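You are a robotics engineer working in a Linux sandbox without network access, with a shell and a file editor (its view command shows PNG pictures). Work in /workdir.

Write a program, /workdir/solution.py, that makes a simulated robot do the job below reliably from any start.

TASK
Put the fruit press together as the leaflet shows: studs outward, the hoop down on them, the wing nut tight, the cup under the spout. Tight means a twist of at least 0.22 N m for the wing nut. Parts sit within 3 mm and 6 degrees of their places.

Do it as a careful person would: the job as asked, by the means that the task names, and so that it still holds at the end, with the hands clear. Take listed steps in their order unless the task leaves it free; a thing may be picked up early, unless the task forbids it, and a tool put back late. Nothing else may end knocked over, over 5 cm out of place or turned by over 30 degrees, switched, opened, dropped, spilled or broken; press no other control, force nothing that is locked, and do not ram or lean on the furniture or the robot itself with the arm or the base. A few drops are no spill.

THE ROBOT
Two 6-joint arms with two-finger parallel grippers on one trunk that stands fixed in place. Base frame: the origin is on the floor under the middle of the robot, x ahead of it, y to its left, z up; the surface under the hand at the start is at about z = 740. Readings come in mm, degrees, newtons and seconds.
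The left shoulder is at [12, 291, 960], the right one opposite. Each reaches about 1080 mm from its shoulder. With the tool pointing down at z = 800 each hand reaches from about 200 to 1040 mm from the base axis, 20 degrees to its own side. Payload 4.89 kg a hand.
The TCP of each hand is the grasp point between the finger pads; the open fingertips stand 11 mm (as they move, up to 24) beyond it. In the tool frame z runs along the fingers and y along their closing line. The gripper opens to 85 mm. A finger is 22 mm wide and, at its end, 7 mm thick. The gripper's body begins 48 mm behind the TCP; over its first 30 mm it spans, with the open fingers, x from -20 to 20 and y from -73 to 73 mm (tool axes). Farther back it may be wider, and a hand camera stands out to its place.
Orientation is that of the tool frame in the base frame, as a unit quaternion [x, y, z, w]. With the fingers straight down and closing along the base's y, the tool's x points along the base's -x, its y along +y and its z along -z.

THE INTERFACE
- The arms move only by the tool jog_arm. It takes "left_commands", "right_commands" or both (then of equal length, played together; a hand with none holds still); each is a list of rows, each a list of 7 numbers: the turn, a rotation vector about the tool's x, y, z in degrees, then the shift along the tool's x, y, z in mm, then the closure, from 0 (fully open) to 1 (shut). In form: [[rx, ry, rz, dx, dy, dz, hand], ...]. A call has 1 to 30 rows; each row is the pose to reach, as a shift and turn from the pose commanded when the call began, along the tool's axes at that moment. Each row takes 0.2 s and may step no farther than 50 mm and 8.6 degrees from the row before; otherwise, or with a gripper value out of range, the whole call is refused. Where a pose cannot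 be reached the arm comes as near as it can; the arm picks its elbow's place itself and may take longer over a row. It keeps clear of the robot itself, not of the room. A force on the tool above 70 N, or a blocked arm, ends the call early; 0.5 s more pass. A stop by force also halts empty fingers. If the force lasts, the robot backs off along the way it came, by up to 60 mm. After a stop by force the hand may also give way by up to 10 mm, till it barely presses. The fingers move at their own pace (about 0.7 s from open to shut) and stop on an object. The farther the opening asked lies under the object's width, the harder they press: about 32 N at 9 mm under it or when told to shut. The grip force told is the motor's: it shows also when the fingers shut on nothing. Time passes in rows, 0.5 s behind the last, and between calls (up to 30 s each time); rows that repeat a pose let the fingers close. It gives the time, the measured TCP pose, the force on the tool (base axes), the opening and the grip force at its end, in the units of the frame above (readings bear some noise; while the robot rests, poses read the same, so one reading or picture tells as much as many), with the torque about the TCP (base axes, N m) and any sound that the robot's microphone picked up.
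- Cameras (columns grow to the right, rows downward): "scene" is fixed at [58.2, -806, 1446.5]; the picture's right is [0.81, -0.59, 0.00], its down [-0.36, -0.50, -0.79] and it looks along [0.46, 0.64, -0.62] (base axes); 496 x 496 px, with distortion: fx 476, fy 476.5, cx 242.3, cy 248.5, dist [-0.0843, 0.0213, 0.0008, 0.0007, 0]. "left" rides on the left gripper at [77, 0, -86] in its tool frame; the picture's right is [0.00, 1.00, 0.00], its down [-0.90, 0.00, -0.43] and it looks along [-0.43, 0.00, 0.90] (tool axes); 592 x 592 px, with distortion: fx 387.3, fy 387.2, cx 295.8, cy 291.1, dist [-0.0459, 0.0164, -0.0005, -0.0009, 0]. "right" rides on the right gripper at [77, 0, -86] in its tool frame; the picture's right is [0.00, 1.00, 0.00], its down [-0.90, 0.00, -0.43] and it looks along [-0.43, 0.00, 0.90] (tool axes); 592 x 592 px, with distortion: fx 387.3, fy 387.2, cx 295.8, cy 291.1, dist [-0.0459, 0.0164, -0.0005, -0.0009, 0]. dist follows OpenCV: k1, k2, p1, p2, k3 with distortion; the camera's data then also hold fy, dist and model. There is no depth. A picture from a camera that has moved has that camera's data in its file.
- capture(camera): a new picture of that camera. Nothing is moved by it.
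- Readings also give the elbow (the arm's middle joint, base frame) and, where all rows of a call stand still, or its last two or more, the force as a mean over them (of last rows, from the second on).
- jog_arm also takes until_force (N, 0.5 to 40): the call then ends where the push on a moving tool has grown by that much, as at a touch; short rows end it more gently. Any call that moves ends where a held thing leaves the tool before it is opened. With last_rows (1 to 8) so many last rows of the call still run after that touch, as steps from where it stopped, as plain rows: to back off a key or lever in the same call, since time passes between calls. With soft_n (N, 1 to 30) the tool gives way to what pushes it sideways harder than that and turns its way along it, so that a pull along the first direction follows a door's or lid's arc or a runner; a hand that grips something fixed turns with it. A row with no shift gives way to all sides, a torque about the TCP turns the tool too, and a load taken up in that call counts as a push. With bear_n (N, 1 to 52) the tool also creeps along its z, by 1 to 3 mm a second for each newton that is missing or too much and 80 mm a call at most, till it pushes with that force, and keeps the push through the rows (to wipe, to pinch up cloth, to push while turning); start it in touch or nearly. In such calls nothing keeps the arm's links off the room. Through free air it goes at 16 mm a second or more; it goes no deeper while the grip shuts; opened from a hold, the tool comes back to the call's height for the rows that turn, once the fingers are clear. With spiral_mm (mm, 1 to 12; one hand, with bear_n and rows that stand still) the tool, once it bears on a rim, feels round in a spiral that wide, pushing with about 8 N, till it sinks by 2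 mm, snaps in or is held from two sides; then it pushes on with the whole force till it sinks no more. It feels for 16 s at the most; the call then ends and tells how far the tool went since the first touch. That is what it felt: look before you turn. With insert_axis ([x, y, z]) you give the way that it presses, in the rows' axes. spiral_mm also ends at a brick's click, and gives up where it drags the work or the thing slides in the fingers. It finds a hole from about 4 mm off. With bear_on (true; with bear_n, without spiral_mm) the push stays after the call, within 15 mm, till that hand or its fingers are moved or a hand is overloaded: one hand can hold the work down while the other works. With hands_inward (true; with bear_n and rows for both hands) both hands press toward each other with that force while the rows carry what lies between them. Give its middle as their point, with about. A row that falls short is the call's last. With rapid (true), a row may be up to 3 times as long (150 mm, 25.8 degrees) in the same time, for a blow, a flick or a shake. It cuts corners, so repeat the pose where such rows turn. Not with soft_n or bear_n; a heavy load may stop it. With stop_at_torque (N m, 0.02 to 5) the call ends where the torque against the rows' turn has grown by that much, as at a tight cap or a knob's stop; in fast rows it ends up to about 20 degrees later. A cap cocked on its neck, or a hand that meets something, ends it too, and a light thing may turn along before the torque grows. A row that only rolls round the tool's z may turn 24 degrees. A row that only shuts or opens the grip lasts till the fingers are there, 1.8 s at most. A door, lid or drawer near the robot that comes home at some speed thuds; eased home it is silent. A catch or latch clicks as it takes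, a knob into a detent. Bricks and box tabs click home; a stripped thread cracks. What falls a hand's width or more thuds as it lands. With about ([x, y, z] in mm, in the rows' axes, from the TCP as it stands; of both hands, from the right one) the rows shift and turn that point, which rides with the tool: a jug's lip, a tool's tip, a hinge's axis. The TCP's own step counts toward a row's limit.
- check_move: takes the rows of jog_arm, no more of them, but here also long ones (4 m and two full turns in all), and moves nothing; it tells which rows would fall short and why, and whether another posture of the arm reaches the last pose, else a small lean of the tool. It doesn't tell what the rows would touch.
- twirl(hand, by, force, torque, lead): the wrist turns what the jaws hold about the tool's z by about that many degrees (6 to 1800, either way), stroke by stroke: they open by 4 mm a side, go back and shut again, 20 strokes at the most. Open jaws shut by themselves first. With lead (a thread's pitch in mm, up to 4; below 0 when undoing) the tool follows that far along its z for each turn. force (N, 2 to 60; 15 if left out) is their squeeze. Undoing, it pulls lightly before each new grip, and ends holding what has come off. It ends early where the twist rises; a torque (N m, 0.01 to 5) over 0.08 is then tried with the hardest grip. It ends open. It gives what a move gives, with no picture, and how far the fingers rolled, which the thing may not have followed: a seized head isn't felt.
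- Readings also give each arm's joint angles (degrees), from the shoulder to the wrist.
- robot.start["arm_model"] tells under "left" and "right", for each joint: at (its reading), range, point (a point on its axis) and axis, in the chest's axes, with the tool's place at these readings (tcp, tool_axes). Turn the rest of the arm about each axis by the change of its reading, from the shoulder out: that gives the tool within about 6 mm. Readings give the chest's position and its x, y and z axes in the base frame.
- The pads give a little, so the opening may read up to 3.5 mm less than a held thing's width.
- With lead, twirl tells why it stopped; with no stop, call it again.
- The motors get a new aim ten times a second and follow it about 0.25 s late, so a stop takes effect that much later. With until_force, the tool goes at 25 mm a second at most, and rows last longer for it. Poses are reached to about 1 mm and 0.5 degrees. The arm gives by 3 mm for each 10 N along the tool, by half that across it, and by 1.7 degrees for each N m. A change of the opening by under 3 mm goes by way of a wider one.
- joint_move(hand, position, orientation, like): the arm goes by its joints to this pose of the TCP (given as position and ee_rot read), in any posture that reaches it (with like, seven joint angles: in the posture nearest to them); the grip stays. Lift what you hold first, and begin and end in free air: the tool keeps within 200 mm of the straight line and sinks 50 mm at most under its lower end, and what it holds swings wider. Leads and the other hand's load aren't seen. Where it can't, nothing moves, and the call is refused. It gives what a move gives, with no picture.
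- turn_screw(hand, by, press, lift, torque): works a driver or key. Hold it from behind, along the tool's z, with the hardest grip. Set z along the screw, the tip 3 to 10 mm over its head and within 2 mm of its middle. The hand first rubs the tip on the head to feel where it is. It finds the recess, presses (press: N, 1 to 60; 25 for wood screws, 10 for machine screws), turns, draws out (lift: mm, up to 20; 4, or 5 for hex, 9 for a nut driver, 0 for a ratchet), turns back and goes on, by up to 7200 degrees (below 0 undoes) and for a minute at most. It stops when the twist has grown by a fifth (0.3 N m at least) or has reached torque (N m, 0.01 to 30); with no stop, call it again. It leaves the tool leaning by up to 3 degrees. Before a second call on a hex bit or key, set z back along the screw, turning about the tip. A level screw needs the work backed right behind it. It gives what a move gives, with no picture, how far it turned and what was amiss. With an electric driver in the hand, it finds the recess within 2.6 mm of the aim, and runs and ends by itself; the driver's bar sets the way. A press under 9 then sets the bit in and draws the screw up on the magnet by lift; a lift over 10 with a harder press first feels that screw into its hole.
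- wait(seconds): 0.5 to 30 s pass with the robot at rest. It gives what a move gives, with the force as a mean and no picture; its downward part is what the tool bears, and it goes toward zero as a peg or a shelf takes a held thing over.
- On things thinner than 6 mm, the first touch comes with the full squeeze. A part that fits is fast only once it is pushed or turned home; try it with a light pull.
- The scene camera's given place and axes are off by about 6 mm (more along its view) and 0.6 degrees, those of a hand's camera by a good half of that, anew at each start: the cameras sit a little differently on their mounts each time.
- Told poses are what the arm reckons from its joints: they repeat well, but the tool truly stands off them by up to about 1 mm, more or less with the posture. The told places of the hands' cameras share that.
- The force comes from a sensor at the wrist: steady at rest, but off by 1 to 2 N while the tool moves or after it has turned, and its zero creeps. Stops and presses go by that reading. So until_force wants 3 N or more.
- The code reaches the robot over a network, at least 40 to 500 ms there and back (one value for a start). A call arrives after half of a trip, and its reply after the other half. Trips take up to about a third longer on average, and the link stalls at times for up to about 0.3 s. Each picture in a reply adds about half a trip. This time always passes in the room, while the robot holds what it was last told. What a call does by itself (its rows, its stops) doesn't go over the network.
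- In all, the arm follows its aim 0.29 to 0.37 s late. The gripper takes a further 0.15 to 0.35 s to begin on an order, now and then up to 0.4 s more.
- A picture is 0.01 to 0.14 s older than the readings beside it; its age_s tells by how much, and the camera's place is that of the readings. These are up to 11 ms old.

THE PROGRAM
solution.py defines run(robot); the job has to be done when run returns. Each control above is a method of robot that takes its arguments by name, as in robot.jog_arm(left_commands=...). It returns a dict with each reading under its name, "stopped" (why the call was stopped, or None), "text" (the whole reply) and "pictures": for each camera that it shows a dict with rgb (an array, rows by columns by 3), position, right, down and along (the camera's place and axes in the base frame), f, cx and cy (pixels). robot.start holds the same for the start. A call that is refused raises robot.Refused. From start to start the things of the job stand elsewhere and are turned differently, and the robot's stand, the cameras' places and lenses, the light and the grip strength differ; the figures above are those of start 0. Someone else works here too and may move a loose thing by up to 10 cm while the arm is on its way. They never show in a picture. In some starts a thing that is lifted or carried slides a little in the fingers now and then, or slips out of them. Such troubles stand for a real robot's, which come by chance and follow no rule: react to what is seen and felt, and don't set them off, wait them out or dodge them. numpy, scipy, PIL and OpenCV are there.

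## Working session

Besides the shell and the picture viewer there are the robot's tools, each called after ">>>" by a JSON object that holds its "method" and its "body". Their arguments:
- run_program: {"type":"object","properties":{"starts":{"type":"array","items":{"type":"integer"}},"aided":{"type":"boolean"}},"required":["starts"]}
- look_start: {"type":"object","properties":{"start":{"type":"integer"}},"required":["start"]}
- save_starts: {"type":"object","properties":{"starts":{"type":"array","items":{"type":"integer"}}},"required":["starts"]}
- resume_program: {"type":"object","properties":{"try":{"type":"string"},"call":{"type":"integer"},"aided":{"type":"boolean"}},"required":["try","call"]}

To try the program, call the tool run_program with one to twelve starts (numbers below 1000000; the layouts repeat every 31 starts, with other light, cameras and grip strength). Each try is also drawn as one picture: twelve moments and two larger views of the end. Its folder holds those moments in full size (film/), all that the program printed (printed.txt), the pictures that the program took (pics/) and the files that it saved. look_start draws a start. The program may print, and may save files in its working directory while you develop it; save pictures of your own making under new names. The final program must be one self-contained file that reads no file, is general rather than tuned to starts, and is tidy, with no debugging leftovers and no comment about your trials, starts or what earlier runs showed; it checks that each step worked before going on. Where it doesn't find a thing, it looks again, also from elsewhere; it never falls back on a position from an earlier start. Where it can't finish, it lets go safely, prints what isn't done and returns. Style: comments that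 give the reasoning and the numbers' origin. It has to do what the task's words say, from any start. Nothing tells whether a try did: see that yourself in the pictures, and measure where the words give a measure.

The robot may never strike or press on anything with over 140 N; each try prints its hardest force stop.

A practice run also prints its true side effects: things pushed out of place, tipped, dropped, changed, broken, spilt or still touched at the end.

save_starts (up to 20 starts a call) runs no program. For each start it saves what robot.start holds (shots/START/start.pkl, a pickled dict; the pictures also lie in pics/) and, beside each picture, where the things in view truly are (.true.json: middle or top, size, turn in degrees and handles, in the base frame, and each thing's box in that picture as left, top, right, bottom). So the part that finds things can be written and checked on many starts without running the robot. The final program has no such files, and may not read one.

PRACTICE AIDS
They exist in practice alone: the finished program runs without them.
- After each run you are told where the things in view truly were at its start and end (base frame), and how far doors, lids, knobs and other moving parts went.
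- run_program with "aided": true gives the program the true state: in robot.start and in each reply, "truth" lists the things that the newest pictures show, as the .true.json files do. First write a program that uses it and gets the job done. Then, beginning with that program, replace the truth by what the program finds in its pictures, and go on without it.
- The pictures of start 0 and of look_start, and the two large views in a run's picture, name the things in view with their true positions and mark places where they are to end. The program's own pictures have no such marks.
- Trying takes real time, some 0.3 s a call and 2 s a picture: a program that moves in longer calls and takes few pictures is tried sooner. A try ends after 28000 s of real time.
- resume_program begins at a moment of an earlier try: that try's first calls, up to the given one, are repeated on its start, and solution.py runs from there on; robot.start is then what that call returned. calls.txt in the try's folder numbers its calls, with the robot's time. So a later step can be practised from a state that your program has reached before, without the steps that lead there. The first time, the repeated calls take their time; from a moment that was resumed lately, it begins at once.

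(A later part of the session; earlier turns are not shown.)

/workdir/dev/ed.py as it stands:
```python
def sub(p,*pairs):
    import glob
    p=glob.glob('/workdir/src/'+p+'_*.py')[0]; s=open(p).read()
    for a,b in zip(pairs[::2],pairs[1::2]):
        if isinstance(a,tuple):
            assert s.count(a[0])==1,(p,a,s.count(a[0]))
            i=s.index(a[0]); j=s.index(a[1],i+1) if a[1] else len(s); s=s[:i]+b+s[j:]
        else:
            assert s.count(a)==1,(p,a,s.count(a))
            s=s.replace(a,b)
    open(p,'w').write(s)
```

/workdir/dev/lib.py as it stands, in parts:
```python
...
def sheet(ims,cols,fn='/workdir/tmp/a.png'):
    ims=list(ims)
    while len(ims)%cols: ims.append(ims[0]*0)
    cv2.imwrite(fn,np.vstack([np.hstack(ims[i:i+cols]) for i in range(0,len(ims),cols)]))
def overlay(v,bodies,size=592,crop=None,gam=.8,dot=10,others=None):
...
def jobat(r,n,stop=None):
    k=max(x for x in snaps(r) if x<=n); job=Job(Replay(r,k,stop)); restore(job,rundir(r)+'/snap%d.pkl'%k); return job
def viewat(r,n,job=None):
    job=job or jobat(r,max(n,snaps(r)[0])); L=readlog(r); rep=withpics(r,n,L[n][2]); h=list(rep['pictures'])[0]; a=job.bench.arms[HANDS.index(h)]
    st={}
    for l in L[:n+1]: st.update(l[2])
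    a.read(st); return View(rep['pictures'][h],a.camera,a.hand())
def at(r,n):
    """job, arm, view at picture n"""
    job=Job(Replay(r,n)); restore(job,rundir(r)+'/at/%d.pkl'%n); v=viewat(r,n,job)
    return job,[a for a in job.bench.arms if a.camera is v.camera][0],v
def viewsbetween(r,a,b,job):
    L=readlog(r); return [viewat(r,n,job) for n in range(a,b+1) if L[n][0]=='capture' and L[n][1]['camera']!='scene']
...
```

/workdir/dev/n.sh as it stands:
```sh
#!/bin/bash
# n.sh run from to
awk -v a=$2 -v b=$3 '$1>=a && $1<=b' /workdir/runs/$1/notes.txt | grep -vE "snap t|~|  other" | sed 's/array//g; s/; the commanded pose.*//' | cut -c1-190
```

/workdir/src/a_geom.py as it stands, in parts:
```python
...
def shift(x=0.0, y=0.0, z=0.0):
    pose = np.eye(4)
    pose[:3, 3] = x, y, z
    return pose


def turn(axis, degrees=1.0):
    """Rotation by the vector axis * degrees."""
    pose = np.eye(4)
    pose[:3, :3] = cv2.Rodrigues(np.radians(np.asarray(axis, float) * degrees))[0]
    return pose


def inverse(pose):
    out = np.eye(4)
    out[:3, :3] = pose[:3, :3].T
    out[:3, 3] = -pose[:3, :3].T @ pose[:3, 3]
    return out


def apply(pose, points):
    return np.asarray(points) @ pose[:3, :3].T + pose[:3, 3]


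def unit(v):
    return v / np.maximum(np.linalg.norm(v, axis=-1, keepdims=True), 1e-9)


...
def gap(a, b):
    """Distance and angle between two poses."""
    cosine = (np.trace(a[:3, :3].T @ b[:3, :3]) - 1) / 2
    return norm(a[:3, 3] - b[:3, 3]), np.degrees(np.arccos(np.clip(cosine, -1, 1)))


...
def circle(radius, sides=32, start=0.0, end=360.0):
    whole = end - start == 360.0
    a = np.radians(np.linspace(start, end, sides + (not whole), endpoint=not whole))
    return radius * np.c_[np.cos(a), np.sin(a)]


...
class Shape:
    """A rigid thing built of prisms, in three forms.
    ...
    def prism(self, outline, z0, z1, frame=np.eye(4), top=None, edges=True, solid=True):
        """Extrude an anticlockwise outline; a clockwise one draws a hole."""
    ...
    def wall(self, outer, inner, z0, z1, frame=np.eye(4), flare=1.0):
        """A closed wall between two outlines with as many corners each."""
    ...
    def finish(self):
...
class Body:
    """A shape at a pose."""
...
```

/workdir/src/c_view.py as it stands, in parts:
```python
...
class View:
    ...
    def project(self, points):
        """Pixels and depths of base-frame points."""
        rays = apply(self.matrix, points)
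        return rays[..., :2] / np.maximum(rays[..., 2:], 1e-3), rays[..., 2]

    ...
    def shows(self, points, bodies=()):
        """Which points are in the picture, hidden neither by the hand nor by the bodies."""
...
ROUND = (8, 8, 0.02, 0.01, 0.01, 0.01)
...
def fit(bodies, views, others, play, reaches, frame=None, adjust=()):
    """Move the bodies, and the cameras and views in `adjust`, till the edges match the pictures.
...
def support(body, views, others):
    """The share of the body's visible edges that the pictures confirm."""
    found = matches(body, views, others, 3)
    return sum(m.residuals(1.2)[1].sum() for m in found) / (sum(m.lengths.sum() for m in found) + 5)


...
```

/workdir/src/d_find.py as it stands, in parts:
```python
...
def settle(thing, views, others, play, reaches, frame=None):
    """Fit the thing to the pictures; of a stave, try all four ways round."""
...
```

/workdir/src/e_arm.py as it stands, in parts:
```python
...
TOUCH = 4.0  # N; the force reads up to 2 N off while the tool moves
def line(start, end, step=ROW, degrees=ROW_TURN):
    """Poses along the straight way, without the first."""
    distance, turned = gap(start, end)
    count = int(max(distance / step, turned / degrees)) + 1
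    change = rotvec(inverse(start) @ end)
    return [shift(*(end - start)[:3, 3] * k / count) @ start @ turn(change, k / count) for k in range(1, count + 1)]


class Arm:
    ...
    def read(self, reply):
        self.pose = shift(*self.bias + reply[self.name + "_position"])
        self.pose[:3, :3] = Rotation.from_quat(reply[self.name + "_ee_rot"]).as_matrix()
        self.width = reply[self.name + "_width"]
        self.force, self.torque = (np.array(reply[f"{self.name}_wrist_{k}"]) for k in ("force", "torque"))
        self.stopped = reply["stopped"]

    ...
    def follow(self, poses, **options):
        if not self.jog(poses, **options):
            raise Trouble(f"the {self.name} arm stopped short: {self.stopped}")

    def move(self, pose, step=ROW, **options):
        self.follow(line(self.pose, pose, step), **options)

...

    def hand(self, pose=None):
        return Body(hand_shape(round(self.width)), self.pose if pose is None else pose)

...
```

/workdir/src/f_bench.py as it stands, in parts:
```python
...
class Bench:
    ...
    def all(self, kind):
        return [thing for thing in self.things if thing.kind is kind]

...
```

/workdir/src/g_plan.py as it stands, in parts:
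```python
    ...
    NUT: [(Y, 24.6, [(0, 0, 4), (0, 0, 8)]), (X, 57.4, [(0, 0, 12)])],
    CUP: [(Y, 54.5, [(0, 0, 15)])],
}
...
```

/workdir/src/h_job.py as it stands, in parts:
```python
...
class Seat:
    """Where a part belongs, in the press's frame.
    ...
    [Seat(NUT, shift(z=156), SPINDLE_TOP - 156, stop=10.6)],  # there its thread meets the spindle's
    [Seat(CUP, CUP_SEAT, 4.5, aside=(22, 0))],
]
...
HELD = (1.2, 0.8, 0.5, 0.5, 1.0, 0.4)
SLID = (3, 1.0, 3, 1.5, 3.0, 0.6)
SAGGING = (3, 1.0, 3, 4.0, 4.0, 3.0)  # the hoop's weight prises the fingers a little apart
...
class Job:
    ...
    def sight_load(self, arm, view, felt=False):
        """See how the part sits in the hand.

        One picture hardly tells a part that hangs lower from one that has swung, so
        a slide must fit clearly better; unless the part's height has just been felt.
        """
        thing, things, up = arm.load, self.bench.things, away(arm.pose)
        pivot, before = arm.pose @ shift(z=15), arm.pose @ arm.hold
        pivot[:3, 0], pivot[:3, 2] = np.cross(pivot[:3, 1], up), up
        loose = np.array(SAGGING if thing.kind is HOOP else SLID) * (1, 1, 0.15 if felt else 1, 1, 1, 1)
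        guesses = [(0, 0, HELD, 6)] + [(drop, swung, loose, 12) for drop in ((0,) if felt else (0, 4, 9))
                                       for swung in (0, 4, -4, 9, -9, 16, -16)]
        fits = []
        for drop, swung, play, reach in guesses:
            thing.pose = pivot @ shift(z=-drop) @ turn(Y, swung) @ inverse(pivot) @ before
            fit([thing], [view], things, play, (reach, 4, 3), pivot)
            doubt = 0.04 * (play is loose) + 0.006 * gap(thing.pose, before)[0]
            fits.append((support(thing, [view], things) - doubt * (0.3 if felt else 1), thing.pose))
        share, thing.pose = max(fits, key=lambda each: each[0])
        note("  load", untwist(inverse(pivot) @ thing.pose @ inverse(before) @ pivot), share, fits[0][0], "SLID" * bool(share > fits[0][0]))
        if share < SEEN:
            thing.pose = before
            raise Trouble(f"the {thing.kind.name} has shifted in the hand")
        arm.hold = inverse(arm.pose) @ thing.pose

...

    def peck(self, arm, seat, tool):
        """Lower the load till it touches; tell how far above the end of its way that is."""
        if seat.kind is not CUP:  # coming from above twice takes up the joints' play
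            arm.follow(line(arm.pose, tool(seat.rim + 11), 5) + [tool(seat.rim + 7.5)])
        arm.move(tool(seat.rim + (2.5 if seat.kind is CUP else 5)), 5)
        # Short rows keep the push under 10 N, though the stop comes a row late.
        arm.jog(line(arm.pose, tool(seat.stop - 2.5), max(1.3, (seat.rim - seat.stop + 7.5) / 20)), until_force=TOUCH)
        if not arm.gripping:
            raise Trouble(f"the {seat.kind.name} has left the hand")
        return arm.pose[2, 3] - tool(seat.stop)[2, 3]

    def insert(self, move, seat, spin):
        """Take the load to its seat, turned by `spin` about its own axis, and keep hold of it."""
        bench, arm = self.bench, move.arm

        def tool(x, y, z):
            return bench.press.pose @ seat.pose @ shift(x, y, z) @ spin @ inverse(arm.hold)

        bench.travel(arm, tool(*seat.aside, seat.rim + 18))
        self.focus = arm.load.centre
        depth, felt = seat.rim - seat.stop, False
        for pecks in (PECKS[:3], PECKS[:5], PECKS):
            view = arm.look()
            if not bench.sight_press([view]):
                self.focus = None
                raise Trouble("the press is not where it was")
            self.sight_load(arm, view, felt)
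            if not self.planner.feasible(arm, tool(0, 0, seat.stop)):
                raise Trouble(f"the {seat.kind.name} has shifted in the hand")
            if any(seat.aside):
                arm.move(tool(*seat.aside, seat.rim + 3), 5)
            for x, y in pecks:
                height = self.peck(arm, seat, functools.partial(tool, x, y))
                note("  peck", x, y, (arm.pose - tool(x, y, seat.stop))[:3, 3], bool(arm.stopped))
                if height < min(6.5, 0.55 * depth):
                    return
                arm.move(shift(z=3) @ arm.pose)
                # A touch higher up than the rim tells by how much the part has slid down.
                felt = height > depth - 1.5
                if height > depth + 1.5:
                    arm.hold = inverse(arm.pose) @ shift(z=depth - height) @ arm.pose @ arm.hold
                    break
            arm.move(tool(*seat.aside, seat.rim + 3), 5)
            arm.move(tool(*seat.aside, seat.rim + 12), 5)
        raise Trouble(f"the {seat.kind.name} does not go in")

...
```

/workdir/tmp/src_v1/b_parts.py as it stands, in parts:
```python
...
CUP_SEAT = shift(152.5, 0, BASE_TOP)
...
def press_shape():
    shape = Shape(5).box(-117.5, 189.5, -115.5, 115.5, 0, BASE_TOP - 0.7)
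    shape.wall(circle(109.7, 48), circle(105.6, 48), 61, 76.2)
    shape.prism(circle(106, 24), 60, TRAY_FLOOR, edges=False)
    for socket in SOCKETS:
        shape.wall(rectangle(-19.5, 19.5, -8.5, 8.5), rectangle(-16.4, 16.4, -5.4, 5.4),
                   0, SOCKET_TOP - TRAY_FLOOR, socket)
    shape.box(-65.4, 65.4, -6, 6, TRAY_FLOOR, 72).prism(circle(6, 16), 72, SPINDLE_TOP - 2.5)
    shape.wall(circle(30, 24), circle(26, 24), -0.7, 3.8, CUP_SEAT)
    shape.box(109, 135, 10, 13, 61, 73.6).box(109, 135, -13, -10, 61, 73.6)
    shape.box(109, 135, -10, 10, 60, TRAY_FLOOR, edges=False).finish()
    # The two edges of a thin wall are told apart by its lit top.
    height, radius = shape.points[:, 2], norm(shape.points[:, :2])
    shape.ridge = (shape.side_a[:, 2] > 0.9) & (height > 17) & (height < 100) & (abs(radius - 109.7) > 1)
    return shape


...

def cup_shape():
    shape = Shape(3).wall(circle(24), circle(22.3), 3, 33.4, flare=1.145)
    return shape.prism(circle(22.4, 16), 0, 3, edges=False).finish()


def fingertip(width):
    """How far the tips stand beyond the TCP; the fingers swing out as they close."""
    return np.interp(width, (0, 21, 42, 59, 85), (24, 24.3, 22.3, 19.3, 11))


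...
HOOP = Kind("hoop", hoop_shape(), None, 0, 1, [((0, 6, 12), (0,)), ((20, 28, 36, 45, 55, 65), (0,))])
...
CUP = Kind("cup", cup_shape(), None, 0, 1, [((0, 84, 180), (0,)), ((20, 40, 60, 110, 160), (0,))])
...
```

View /workdir/tmp/a.png

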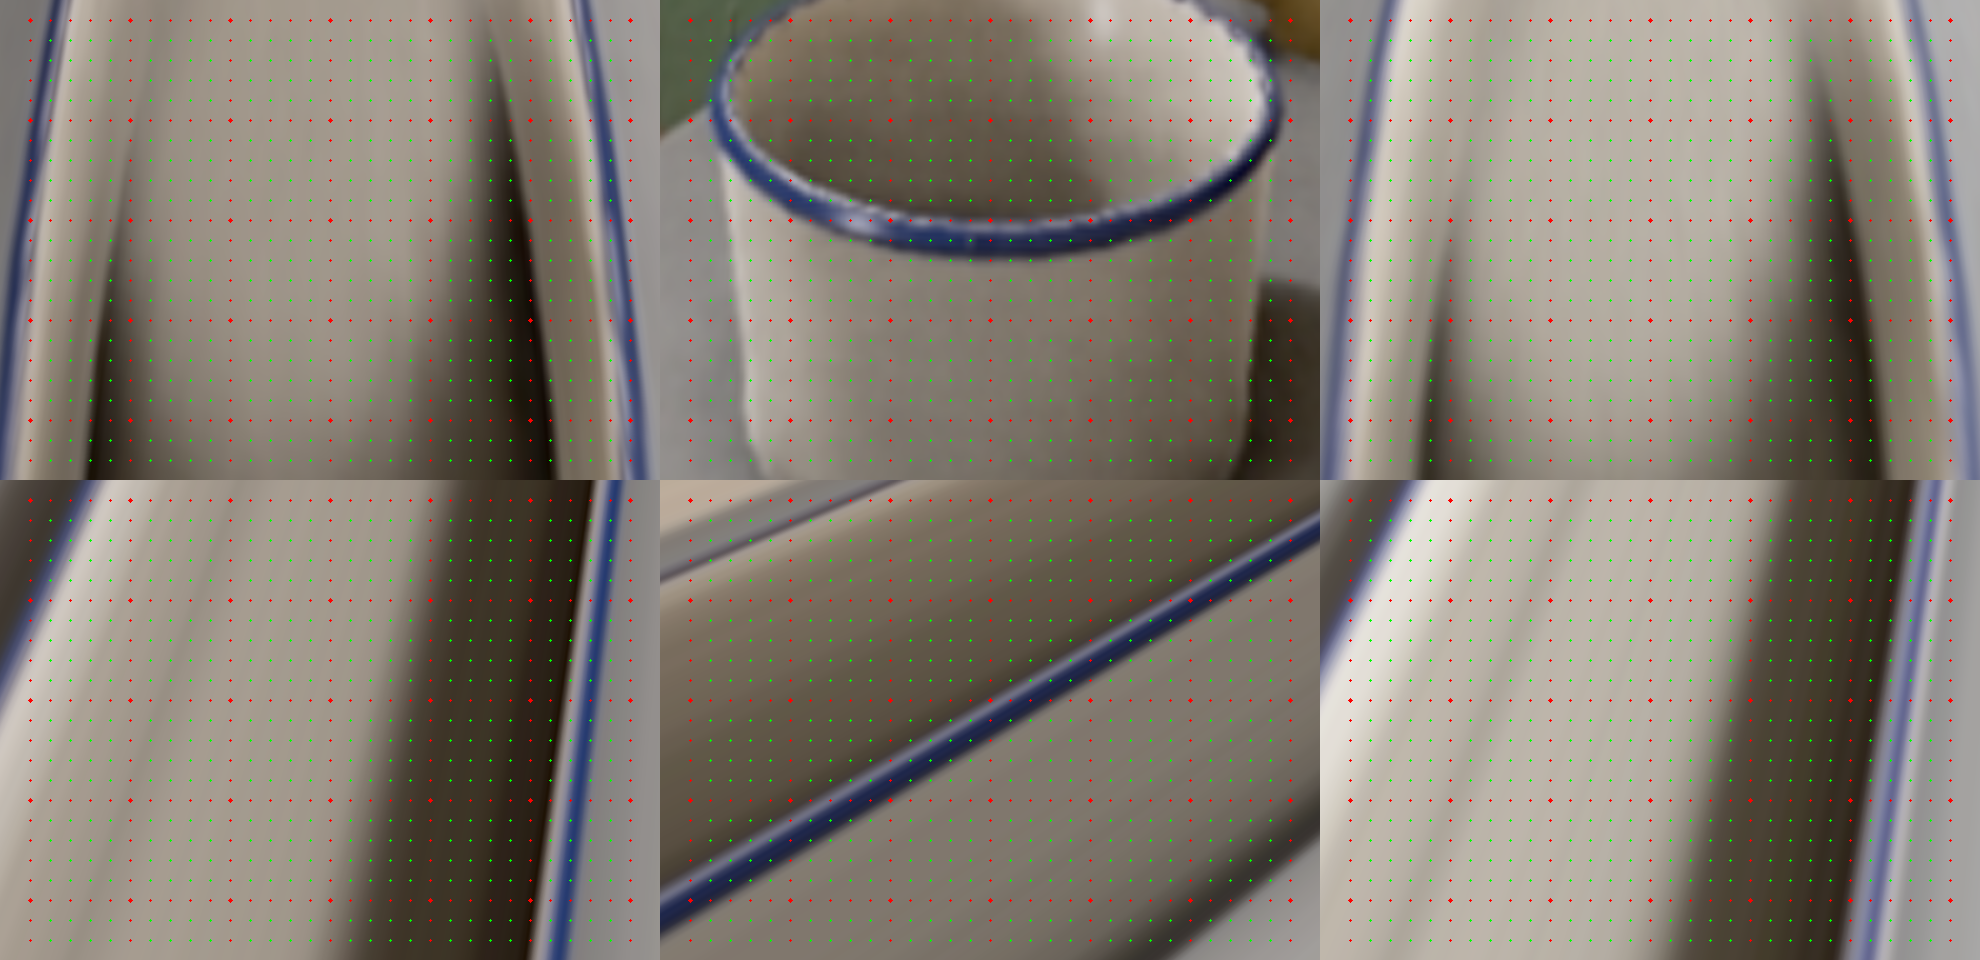

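```bash
cd /workdir; dev/n.sh 019_start109 677 800 | grep -v peck | head -12; cat > tmp/t.py <<'E'
exec(open('/workdir/dev/lib.py').read())
r='020_start111'; job=jobat(r,0); V=viewsbetween(r,1,16,job); b=job.bench; c=b.all(CUP)[0]
sets=[(c.pose,V[-2:]+[viewat('019_start111',574)],ROUND)]
for r,n in (('019_start109',616),('019_start105',1543)):
    job,arm,v=at(r,n); sets.append((job.bench.all(CUP)[0].pose,[v],ROUND))
job,arm,v=at('019_start109',624); job.sight_load(arm,v); sets.append((arm.load.pose,[v],(3,3,3,1,1,.01)))
def shape(p):
    ro,ri,z0,z1,rb,zb,rt,rf,zf=p
    s=Shape(3).wall(circle(ro),circle(ri),z0,z1)
    s.prism(circle(rb),zb,z0+1,top=circle(rt),solid=False)
    s.prism(circle(rf)[::-1],zf,z0+1,top=circle(rt-.3)[::-1],solid=False)
    o,i=circle(rb),circle(rb-.3)
    for k in range(32):
        q=np.array([o[k-1],o[k],i[k],i[k-1]]); s.prism(q,zb,z0+1,top=q*rt/rb,edges=False)
    return s.prism(circle(rb-.3),0,zf,edges=False).finish()
def score(p,show=False):
    S=shape(p); out=[]
    for k,(pose,vs,play) in enumerate(sets):
        B=Body(S,pose); fit([B],vs,[],play,(10,4,3) if show else (3,)); out+=[support(B,[v],[]) for v in vs]
        if show: sets[k]=(B.pose,vs,play); ims.extend(overlay(v,[B],480,(*B.centre,38)) for v in vs)
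    if show: print(p,np.round(out,2))
    return np.mean(out)
p=np.array([28.2,26,31.8,34,24.8,.5,27.3,23.5,2]); ims=[]; best=score(p,True)
for st in (.6,.3,.3):
    for k in range(9):
        for d in (st,-st):
            q=p.copy(); q[k]+=d; s=score(q)
            if s>best: best,p=s,q; break
    ims=[]; best=score(p,True)
sheet(ims,3)
E
timeout 550 python tmp/t.py
```

```text
677 TROUBLE the cup does not go in
692 pick right cup 54.50 tilt 15 [-1.4 -0.3] 0.55 0.00
696   width 55.60 54.50
700   press [0 -0.1 -0.2 0 0 0] 0.62
700   load [-1.7 0 1.5 0 -1.4 0] 0.72 0.72 
713   press [0 0.2 0.2 0 0 0] 0.65
713   load [-0.3 0.3 0.7 0 0.1 0] 0.77 0.77 
723   press [0 -0.1 0 0 0 0] 0.65
723   load [0.2 -0.4 1.4 0 -0.3 0] 0.75 0.75 
729 TROUBLE the cup does not go in
744 pick right cup 54.50 tilt 15 [0 -0.3] 0.62 0.00
748   width 55.60 54.50
624   load [-5.3 0.5 2.5 0.1 -1.4 0] 0.70 0.56 SLID
[28.2 26.  31.8 34.  24.8  0.5 27.3 23.5  2. ] [0.65 0.59 0.45 0.66 0.57 0.56]
[27.6 26.6 32.4 33.4 24.8  1.1 27.9 22.9  2.6] [0.75 0.65 0.62 0.72 0.69 0.77]
[27.6 26.9 32.4 33.7 25.1  0.8 27.9 22.9  2.6] [0.77 0.66 0.65 0.74 0.68 0.8 ]
[27.3 27.2 32.4 34.  25.4  1.1 27.9 22.9  2.6] [0.79 0.69 0.64 0.76 0.7  0.81]
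```

View /workdir/tmp/a.png

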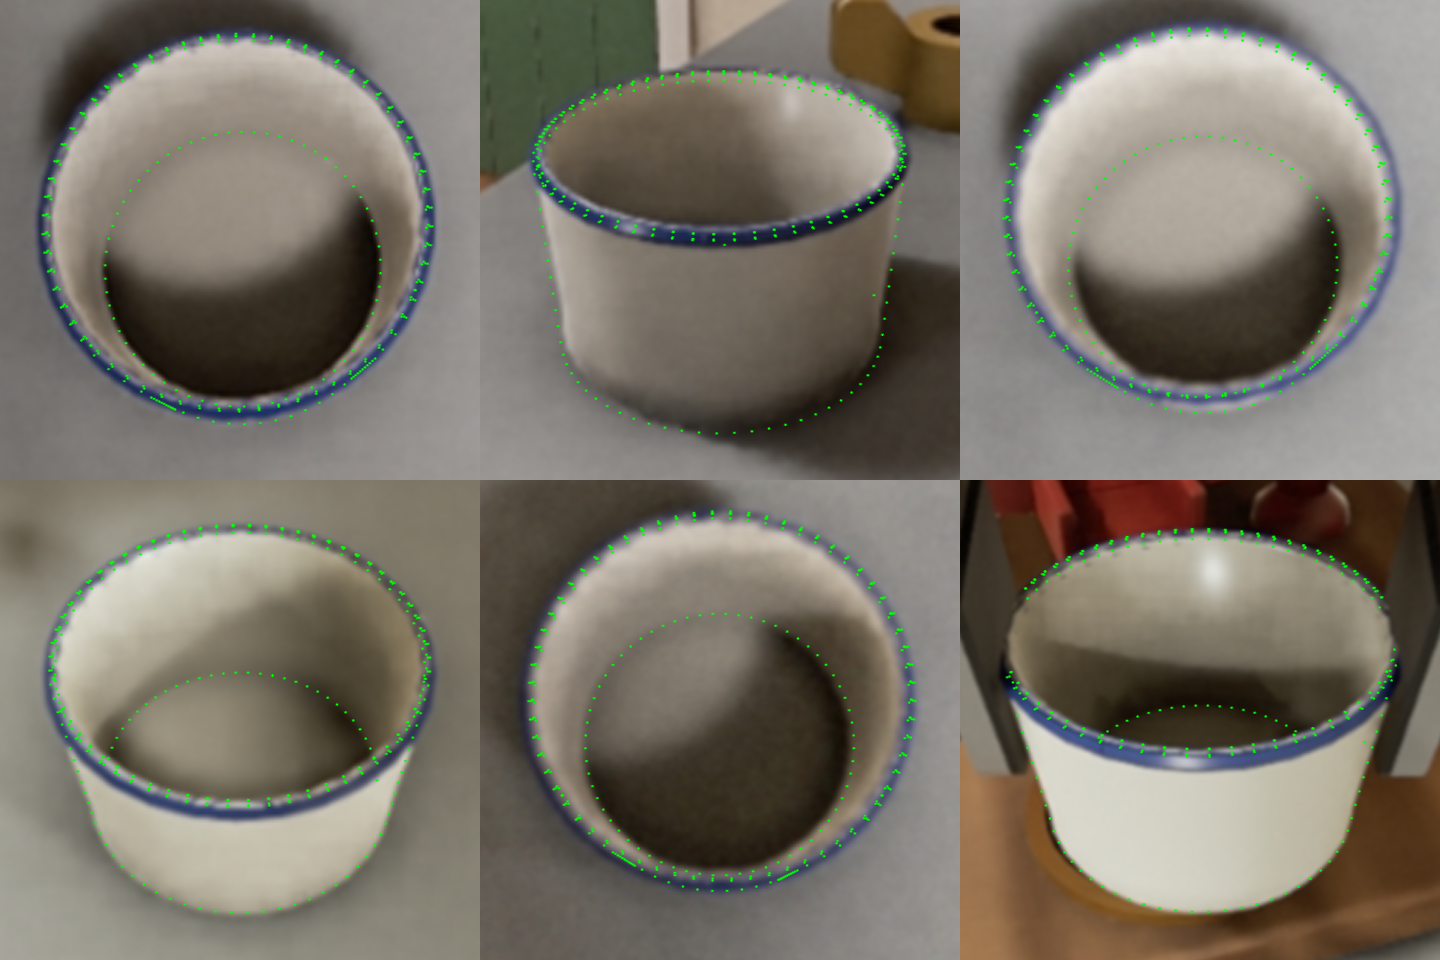

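```bash
cd /workdir; cat > tmp/t.py <<'E'
exec(open('/workdir/dev/lib.py').read())
r='020_start111'; job=jobat(r,0); V=viewsbetween(r,1,16,job); b=job.bench; c=b.all(CUP)[0]
sets=[(c.pose,V[-2:]+[viewat('019_start111',574)],0)]
job,arm,v=at('019_start109',692); sets.append((job.bench.all(CUP)[0].pose,viewsbetween('019_start109',680,692,job),0))
job,arm,v=at('019_start105',1543); sets.append((job.bench.all(CUP)[0].pose,viewsbetween('019_start105',1530,1543,job),0))
for n in (624,700):
  job,arm,v=at('019_start109',n); job.sight_load(arm,v); sets.append((arm.load.pose,[v],1))
def band(v,pose,R,z):
    a=circle(1,72); P=apply(pose,np.c_[R*a,np.full(72,z)]); px,d=v.project(P); t=unit(np.roll(px,-1,0)-np.roll(px,1,0)); n=t[:,::-1]*[1,-1]
    s=np.arange(-4,4.01,.2); L=px[:,None]+s[None,:,None]*(387/d)[:,None,None]*n[:,None]
    I=cv2.remap(v.image,L.astype(np.float32),None,cv2.INTER_LINEAR); bl=I[...,2]-I[...,0]; bl=np.maximum(bl-(bl.max(1,keepdims=True)+np.percentile(bl,30,axis=1,keepdims=True))/2,0)
    ok=v.shows(P)&(bl.max(1)>5); m=(bl*s).sum(1)/(bl.sum(1)+1e-6)
    return a[ok],(px+n*(m*387/d)[:,None])[ok],n[ok],np.median((bl>0).sum(1)[ok])*.2
R,z=27.3,33
for k,(pose,vs,held) in enumerate(sets[:3]):
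  for it in range(2):
    B=[band(v,pose,R,z) for v in vs]
    def f(p): return np.concatenate([np.sum((v.project(apply(shift(*p[:2])@pose,np.c_[p[2]*a,np.full(len(a),p[3])]))[0]-q)*n,1) for v,(a,q,n,w) in zip(vs,B)])
    o=least_squares(f,[0,0,R,z],loss='soft_l1'); pose=shift(*o.x[:2])@pose
  sets[k]=(pose,vs,0); print(o.x,np.std(o.fun),[b[3] for b in B])
def shape(p):
    ro,ri,z0,z1,rb,zb,rt,rf,zf=p
    s=Shape(3).wall(circle(ro),circle(ri),z0,z1)
    s.wall(circle(rb),circle(rf),zb,33,flare=rt/rb)
    return s.prism(circle(rf+.5),0,zf,edges=False).finish()
S=shape([28.3,26.4,32.3,34.1,24.3,0.5,27.7,23.2,2]); ims=[]
for pose,vs,held in sets:
    B=Body(S,pose)
    for v in vs[-3 if len(vs)==3 else -1:]:
        B.pose=pose; fit([B],[v],[],(3,3,3,1,1,.01) if held else ROUND,(10,4,3)); print((B.pose-pose)[:3,3],support(B,[v],[])); ims.append(overlay(v,[B],480,(*B.centre,38)))
sheet(ims[:6],3)
E
timeout 550 python tmp/t.py
```

```text
624   load [-5.3 0.5 2.5 0.1 -1.4 0] 0.70 0.56 SLID
700   load [-1.7 0 1.5 0 -1.4 0] 0.72 0.72 
[ 0.   -0.01 27.6  34.41] 0.8857695711004883 [np.float64(2.0), np.float64(2.4000000000000004), np.float64(2.0)]
[-0.   -0.   27.83 33.63] 0.31927699923585695 [np.float64(3.0), np.float64(3.2), np.float64(3.0), np.float64(2.0)]
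[ 0.02  0.01 27.8  35.07] 0.5478381888593904 [np.float64(4.4), np.float64(3.8000000000000003), np.float64(3.2), np.float64(2.6)]
[0.26 0.55 0.  ] 0.7790614393845313
[-0.24  1.23  0.  ] 0.6645343148590328
[ 1.22 -0.19  0.  ] 0.6542634218300656
[0.2  0.17 0.  ] 0.721462749118163
[1.14 0.35 0.  ] 0.6384720130400128
[ 0.85  2.48 -1.29] 0.7081902783703701
[ 0.48  1.6  -0.65] 0.7138786659367646
```

View /workdir/tmp/a.png

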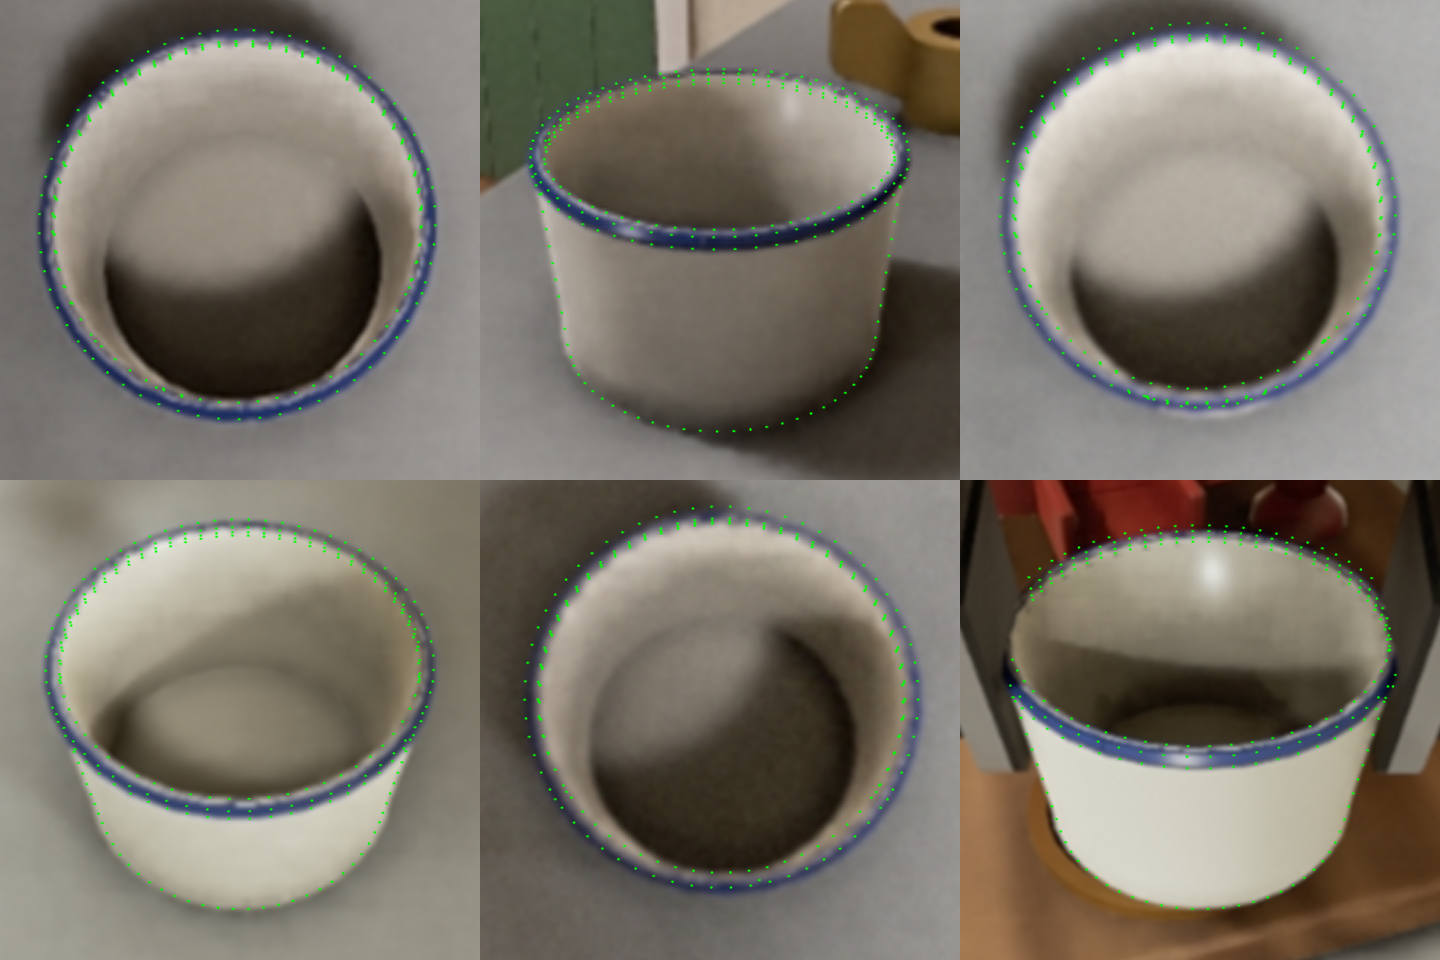

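```bash
cd /workdir; python - <<'E'
exec(open('dev/ed.py').read())
sub('b',('def cup_shape','def fingertip'),'''def cup_shape():
    shape = Shape(3).wall(circle(24.2), circle(23.1), 0.5, 34.7, flare=1.17).prism(circle(22.9), 0, 2.6)
    return shape.prism(circle(28.5), 32.8, 34.5, solid=False).finish()


''')
s=open('tmp/t.py').read().replace("S=shape([28.3,26.4,32.3,34.1,24.3,0.5,27.7,23.2,2])","S=CUP.shape")
s+='''
for r,n in (('019_start109',616),('019_start111',574),('019_start105',1504)):
    job,arm,v=at(r,n); c=job.bench.all(CUP)[0]; p=c.pose; settle(c,[v],job.bench.things,ROUND,(10,4,3)); print((c.pose-p)[:3,3],c.support)
for r,n in (('019_start111',582),('019_start105',1513),('019_start105',1552)):
    job,arm,v=at(r,n); job.sight_load(arm,v)
'''
open('tmp/t.py','w').write(s)
E
timeout 550 python tmp/t.py; grep -h -A12 "pick .* cup" runs/019_start{119,109}/notes.txt | grep -E "pick|load|peck 0 0" | cut -c1-80 | head -40
```

```text
624   load [-1 0.6 -0.9 0.1 0.7 0] 0.70 0.70 
700   load [1.5 0.1 -1 0.1 1 0] 0.69 0.69 
[ 0.   -0.01 27.6  34.41] 0.8857695711004883 [np.float64(2.0), np.float64(2.4000000000000004), np.float64(2.0)]
[-0.   -0.   27.83 33.63] 0.31927699923585695 [np.float64(3.0), np.float64(3.2), np.float64(3.0), np.float64(2.0)]
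[ 0.02  0.01 27.8  35.07] 0.5478381888593904 [np.float64(4.4), np.float64(3.8000000000000003), np.float64(3.2), np.float64(2.6)]
[-0.08  0.54  0.  ] 0.7444417251218062
[-0.05  0.98 -0.  ] 0.6694752180665975
[-0.02 -0.51 -0.  ] 0.6318628074236301
[-0.82 -0.15 -0.  ] 0.7205095252677148
[ 0.05  0.2  -0.  ] 0.6722572835316559
[ 0.02  0.18 -0.14] 0.7108988193659804
[ 0.05  0.5  -0.33] 0.7054472664256219
[ 0.09  0.57 -0.  ] 0.7083223423681257
[ 0.12  0.16 -0.  ] 0.6326653060723524
[-0.82 -0.59 -0.  ] 0.6279471406809477
582   load [2.1 -0.1 -4.3 -1.4 -0.4 0] 0.64 0.62 SLID
1513   load [1.1 0.1 -2.8 -0.4 -1.1 0] 0.67 0.59 SLID
1552   load [-0.9 0.3 -0.5 0.1 1.1 0] 0.70 0.70 
664 pick right cup 54.50 tilt 15 [0.1 -0.6] 0.63 0.00
672   load [-2.2 -0.2 3.2 -0.1 -1.1 0] 0.69 0.59 SLID
675   peck 0 0 [0.4 0.7 4.4] True
685   load [-4.2 0.2 0 1.5 0.8 -0.1] 0.44 0.26 SLID
688   peck 0 0 [0.2 0.3 5.4] True
755 pick right cup 54.50 tilt 15 [-0.8 0.2] 0.66 0.00
763   load [-1.8 -0.1 3 -0.1 -1.4 0] 0.68 0.63 SLID
766   peck 0 0 [-0.3 0.2 4.5] True
773   load [0.8 -0.6 1.2 0.5 -0.7 0] 0.69 0.69 
776   peck 0 0 [0 0.2 3] True
840 pick right cup 54.50 tilt 15 [-0.5 -0.5] 0.57 0.00
848   load [-4.2 -0.5 2.5 -0.1 -1.4 0] 0.70 0.56 SLID
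851   peck 0 0 [0.2 -1.1 5.7] True
861   load [-1.7 0.1 0.1 -0.7 5.6 0] 0.75 0.59 SLID
864   peck 0 0 [0.8 -0.4 5] True
901 pick right cup 54.50 tilt 15 [-2.5 0.3] 0.59 0.00
909   load [-2.2 -0.3 2.7 -0.3 -1.4 0] 0.69 0.60 SLID
912   peck 0 0 [-0.2 -0.9 5.9] True
922   load [-1.9 -0.5 1.9 -1.1 8.7 -0.1] 0.71 0.37 SLID
925   peck 0 0 [0.1 -0.2 5.3] True
962 pick right cup 54.50 tilt 0 [-0.1 0.7] 0.65 0.00
971   load [-3.8 -0.4 3.1 0 -0.8 0] 0.66 0.51 SLID
988 pick right cup 54.50 tilt 0 [0.1 1.5] 0.63 0.00
996   load [-3.6 -0.4 2.9 -0.4 -0.5 0.1] 0.67 0.50 SLID
999   peck 0 0 [-0.1 -0.1 7] True
1003   load [0.8 -0.2 0.1 0 0.7 0] 0.60 0.60 
1006   peck 0 0 [0.2 0 3.4] True
616 pick right cup 54.50 tilt 15 [2.7 1] 0.53 0.00
624   load [-5.3 0.5 2.5 0.1 -1.4 0] 0.70 0.56 SLID
627   peck 0 0 [0.3 0.2 6.1] True
631   load [0.2 -0.2 1.4 0.1 -0.1 0] 0.77 0.77 
634   peck 0 0 [0 0.3 5.8] True
641   load [1 0.1 0.5 -0.1 1 0] 0.66 0.66 
644   peck 0 0 [0 -0.5 4.8] True
692 pick right cup 54.50 tilt 15 [-1.4 -0.3] 0.55 0.00
700   load [-1.7 0 1.5 0 -1.4 0] 0.72 0.72 
703   peck 0 0 [0.5 0.3 5.6] True
713   load [-0.3 0.3 0.7 0 0.1 0] 0.77 0.77 
716   peck 0 0 [-0.5 -0.2 6] True
723   load [0.2 -0.4 1.4 0 -0.3 0] 0.75 0.75 
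```

```bash
cd /workdir; python - <<'E'
exec(open('dev/ed.py').read())
sub('b','-0.7, 3.8, CUP_SEAT','-0.3, 3.4, CUP_SEAT')
sub('h','Seat(CUP, CUP_SEAT, 4.5, aside','Seat(CUP, CUP_SEAT, 3, aside',
('        loose = np.array(SAGGING','        share, thing.pose = max(fits'),'''        loose = SAGGING if thing.kind is HOOP else SLID
        guesses = [(0, 0, HELD, 6)] + [(drop, swung, loose, 12) for drop in ((0,) if felt else (0, 4, 9))
                                       for swung in (0, 4, -4, 9, -9, 16, -16)]
        fits = []
        for drop, swung, play, reach in guesses:
            thing.pose = pivot @ shift(z=-drop) @ turn(Y, swung) @ inverse(pivot) @ before
            fit([thing], [view], things, (*play[:2], 0.1, *play[3:]) if felt else play, (reach, 4, 3), pivot)
            slide = (inverse(pivot) @ thing.pose @ inverse(before) @ pivot)[:3, 3]  # never upward
            doubt = 0.04 * (play is loose) + 0.006 * gap(thing.pose, before)[0] + 0.04 * max(0, slide[2] - 1)
            fits.append((support(thing, [view], things) - doubt * (0.3 if felt else 1), thing.pose))
''',
('    def peck(','        # Short rows keep'),'''    def peck(self, arm, seat, tool, from_above=True):
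        """Lower the load till it touches; tell how far above the end of its way that is."""
        if from_above:  # coming down twice takes up the joints' play
            arm.follow(line(arm.pose, tool(seat.rim + 11), 5) + [tool(seat.rim + 7.5)])
            arm.move(tool(seat.rim + 5))
        else:
            arm.move(tool(seat.rim + 3.3), 2, until_force=TOUCH)
''',
'''        depth, felt = seat.rim - seat.stop, False
''','''        depth, felt = seat.rim - seat.stop, seat.kind is CUP
        if felt:  # the cup passes between ring and spout with 3 mm to spare each way
            arm.hangs_lower(self.peck(arm, seat, functools.partial(tool, *seat.aside)) - depth)
            arm.move(tool(*seat.aside, seat.rim + 12), 5)
''',
'functools.partial(tool, x, y))','functools.partial(tool, x, y), seat.kind is not CUP)',
'arm.hold = inverse(arm.pose) @ shift(z=depth - height) @ arm.pose @ arm.hold','arm.hangs_lower(height - depth)')
sub('e','''    def hand(self''','''    def hangs_lower(self, by):
        self.hold = inverse(self.pose) @ shift(z=-by) @ self.pose @ self.hold

    def hand(self''')
sub('g','CUP: [(Y, 54.5,','CUP: [(Y, 56,')
E
grep -n TROUBLE runs/019_start93/notes.txt | head -5; grep -c peck runs/019*/notes.txt; grep -c stroke runs/019*/notes.txt; grep -c tq runs/019*/notes.txt; grep -h END runs/019*/notes.txt; grep -h SLID runs/019*/notes.txt | wc -l
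```

```text
13:89 TROUBLE no free way for the left arm
15:96 TROUBLE no free way for the left arm
17:103 TROUBLE no free way for the left arm
212:508 TROUBLE the press is not where it was
285:651 TROUBLE the cup does not go in
runs/019_start100/notes.txt:82
runs/019_start105/notes.txt:23
runs/019_start109/notes.txt:115
runs/019_start111/notes.txt:43
runs/019_start119/notes.txt:79
runs/019_start93/notes.txt:37
runs/019_start94/notes.txt:118
runs/019_start99/notes.txt:28
runs/019_start100/notes.txt:9
runs/019_start105/notes.txt:17
runs/019_start109/notes.txt:10
runs/019_start111/notes.txt:9
runs/019_start119/notes.txt:10
runs/019_start93/notes.txt:9
runs/019_start94/notes.txt:0
runs/019_start99/notes.txt:1
runs/019_start100/notes.txt:33
runs/019_start105/notes.txt:850
runs/019_start109/notes.txt:48
runs/019_start111/notes.txt:47
runs/019_start119/notes.txt:106
runs/019_start93/notes.txt:42
runs/019_start94/notes.txt:0
runs/019_start99/notes.txt:11
941 END real 3165 cpu 198 clock 1947
1561 END real 5004 cpu 417 clock 2443
1143 END real 3767 cpu 107 clock 2442
713 END real 2520 cpu 106 clock 1561
1014 END real 3098 cpu 187 clock 1781
817 END real 2811 cpu 336 clock 1731
832 END real 2288 cpu 315 clock 1631
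525 END real 1607 cpu 76 clock 1226
53
```

```bash
cd /workdir; dev/n.sh 019_start93 70 110 | cut -c1-130; dev/n.sh 019_start93 495 525| cut -c1-130; echo; n=$(grep -m1 "pick .* wing" runs/019_start105/notes.txt | cut -d' ' -f1); dev/n.sh 019_start105 $n 1500 | grep -E "stroke|torque|nut|load|peck|TROU" | cut -c1-70 | head -32; grep tq runs/019_start105/notes.txt | head -60 | awk '{printf "%s ", $3}'; echo; n=$(grep -m1 "pick .* wing" runs/019_start99/notes.txt | cut -d' ' -f1); awk -v a=$n '$1>=a' runs/019_start99/notes.txt | cut -c1-80 | head -24
```

```text
70 gather [('stave', ([413., 272., 799.]), ([-0., -0.,  1.]), 0.69)] missing []
72 pick right half-round board 29.40 tilt 0 [0.5 -0.5] 0.70 0.00
76   width 29.90 29.40
80   press [-0.3 -0.1 0.5 0 0 0] 0.71
80   load [-0.3 0.6 0.2 -0.1 -0.3 0] 0.65 0.65 
84   peck 0 0 [0.2 -0.4 0] True
88   press [0 -0.2 0.1 0 0 0] 0.73
88   sits [0.5 0.2 -0.4 0.3 0.3 0] 0.73 0.00
89 TROUBLE no free way for the left arm
96 TROUBLE no free way for the left arm
103 TROUBLE no free way for the left arm
504   torque 0.01
508   press [0.4 -0.4 -0.6 0 0 0.1] 0.40
508 TROUBLE the press is not where it was
515   press [-0.9 -0.5 -0.9 -0.1 0 0] 0.63
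517   press [-0.4 0.5 0.6 0.1 0 0.1] 0.62
517   nut 5.47 [-0.3 -0.1 4.9] 0.75
522   width 24.90 24.60
524   stroke 24 True 0.02 [-3.4 -4.7 0.5] -163.58
525   torque 0.03

449 pick left wing nut 24.60 tilt 0 [-1 -1] 0.65 0.00
457   load [0.1 0.5 0.6 0 -1.3 0.2] 0.56 0.56 
460   peck 0 0 [-0.2 0.4 -0.3] True
462   stroke 42 False 0.04 [-0.8 0.2 -0.4] 71.61
513   torque 0.03
517   nut 9.69 [-0.1 -0.3 9.8] 0.68
523   stroke 40 False 0.08 [0 0.2 -0.6] 77.52
574   torque 0.05
578   nut 9.54 [-0.3 -0.3 9.2] 0.68
584   stroke 24 False 0.06 [-0.1 0.4 -0.2] -18.58
635   torque 0.03
639   nut 8.04 [-0.3 0.1 8.6] 0.68
646   stroke 32 False 0.08 [0.1 -0.1 -0.9] 41.82
697   torque 0.05
701   nut 7.93 [-0.3 -0.2 8.1] 0.69
708   stroke 39 False 0.06 [-0.4 0.2 -1] 72.48
759   torque 0.02
763   nut 7.16 [-0.2 -0.3 7.3] 0.68
769   stroke 40 False 0.03 [0.4 0.3 -0.9] 73.06
820   torque 0.04
824   nut 6.27 [-0.2 -0.3 6.5] 0.67
830   stroke 23 False 0.06 [0 0 -0.3] -26.16
881   torque 0.03
885   nut 6.26 [-0.3 0.1 6.2] 0.66
892   stroke 31 False 0.05 [-0.3 0.5 -1] 32.13
943   torque 0.04
947   nut 5.06 [-0.3 -0.2 5.7] 0.69
954   stroke 38 False 0.06 [-0.2 0.1 -1.1] 67.73
1005   torque 0.05
1009   nut 4.64 [-0.1 -0.3 4.7] 0.66
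1015   stroke 39 False 0.05 [-0.4 0.4 -0.6] 76.23
1066   torque 0.02
0.11 0.10 0.11 0.11 0.12 0.12 0.13 0.12 0.14 0.14 0.13 0.15 0.16 0.15 0.15 0.15 0.15 0.16 0.15 0.16 0.16 0.16 0.17 0.17 0.17 0.18 0.17 0.18 0.20 0.18 0.18 0.20 0.20 0.20 0.20 0.21 0.22 0.23 0.23 0.22 0.23 0.24 0.24 0.25 0.24 0.23 0.25 0.24 0.25 0.24 0.14 0.15 0.14 0.13 0.14 0.17 0.16 0.16 0.17 0.16 
485 pick right wing nut 24.60 tilt 15 [0.2 0.1] 0.66 0.00
489   width 24.70 24.60
492   press [0.7 -0.8 0.2 0 0.1 -0.3] 0.64
492   load [0 0.8 0.3 -0.1 -0.3 0.4] 0.66 0.66 
495   peck 0 0 [-0.1 0.4 -1.1] True
497   stroke 11 False 0.01 [-1.6 -2.2 4.1] -45.29
498     ~tq 0.10 -46.47
499     ~tq 0.11 -48.08
500     ~tq 0.12 -49.63
501     ~tq 0.05 -51.16
502     ~tq 0.10 -52.85
503     ~tq 0.07 -54.41
504     ~tq 0.11 -55.94
505     ~tq 0.10 -57.60
506     ~tq 0.11 -59.09
507     ~tq 0.09 -61.02
508     ~tq 0.08 -62.60
509   torque 0.01
511 TROUBLE the right arm stopped short: None
513 TROUBLE the right arm stopped short: None
515 TROUBLE the right arm stopped short: None
517 TROUBLE the right arm stopped short: None
519 TROUBLE the right arm stopped short: None
521 TROUBLE the right arm stopped short: None
```

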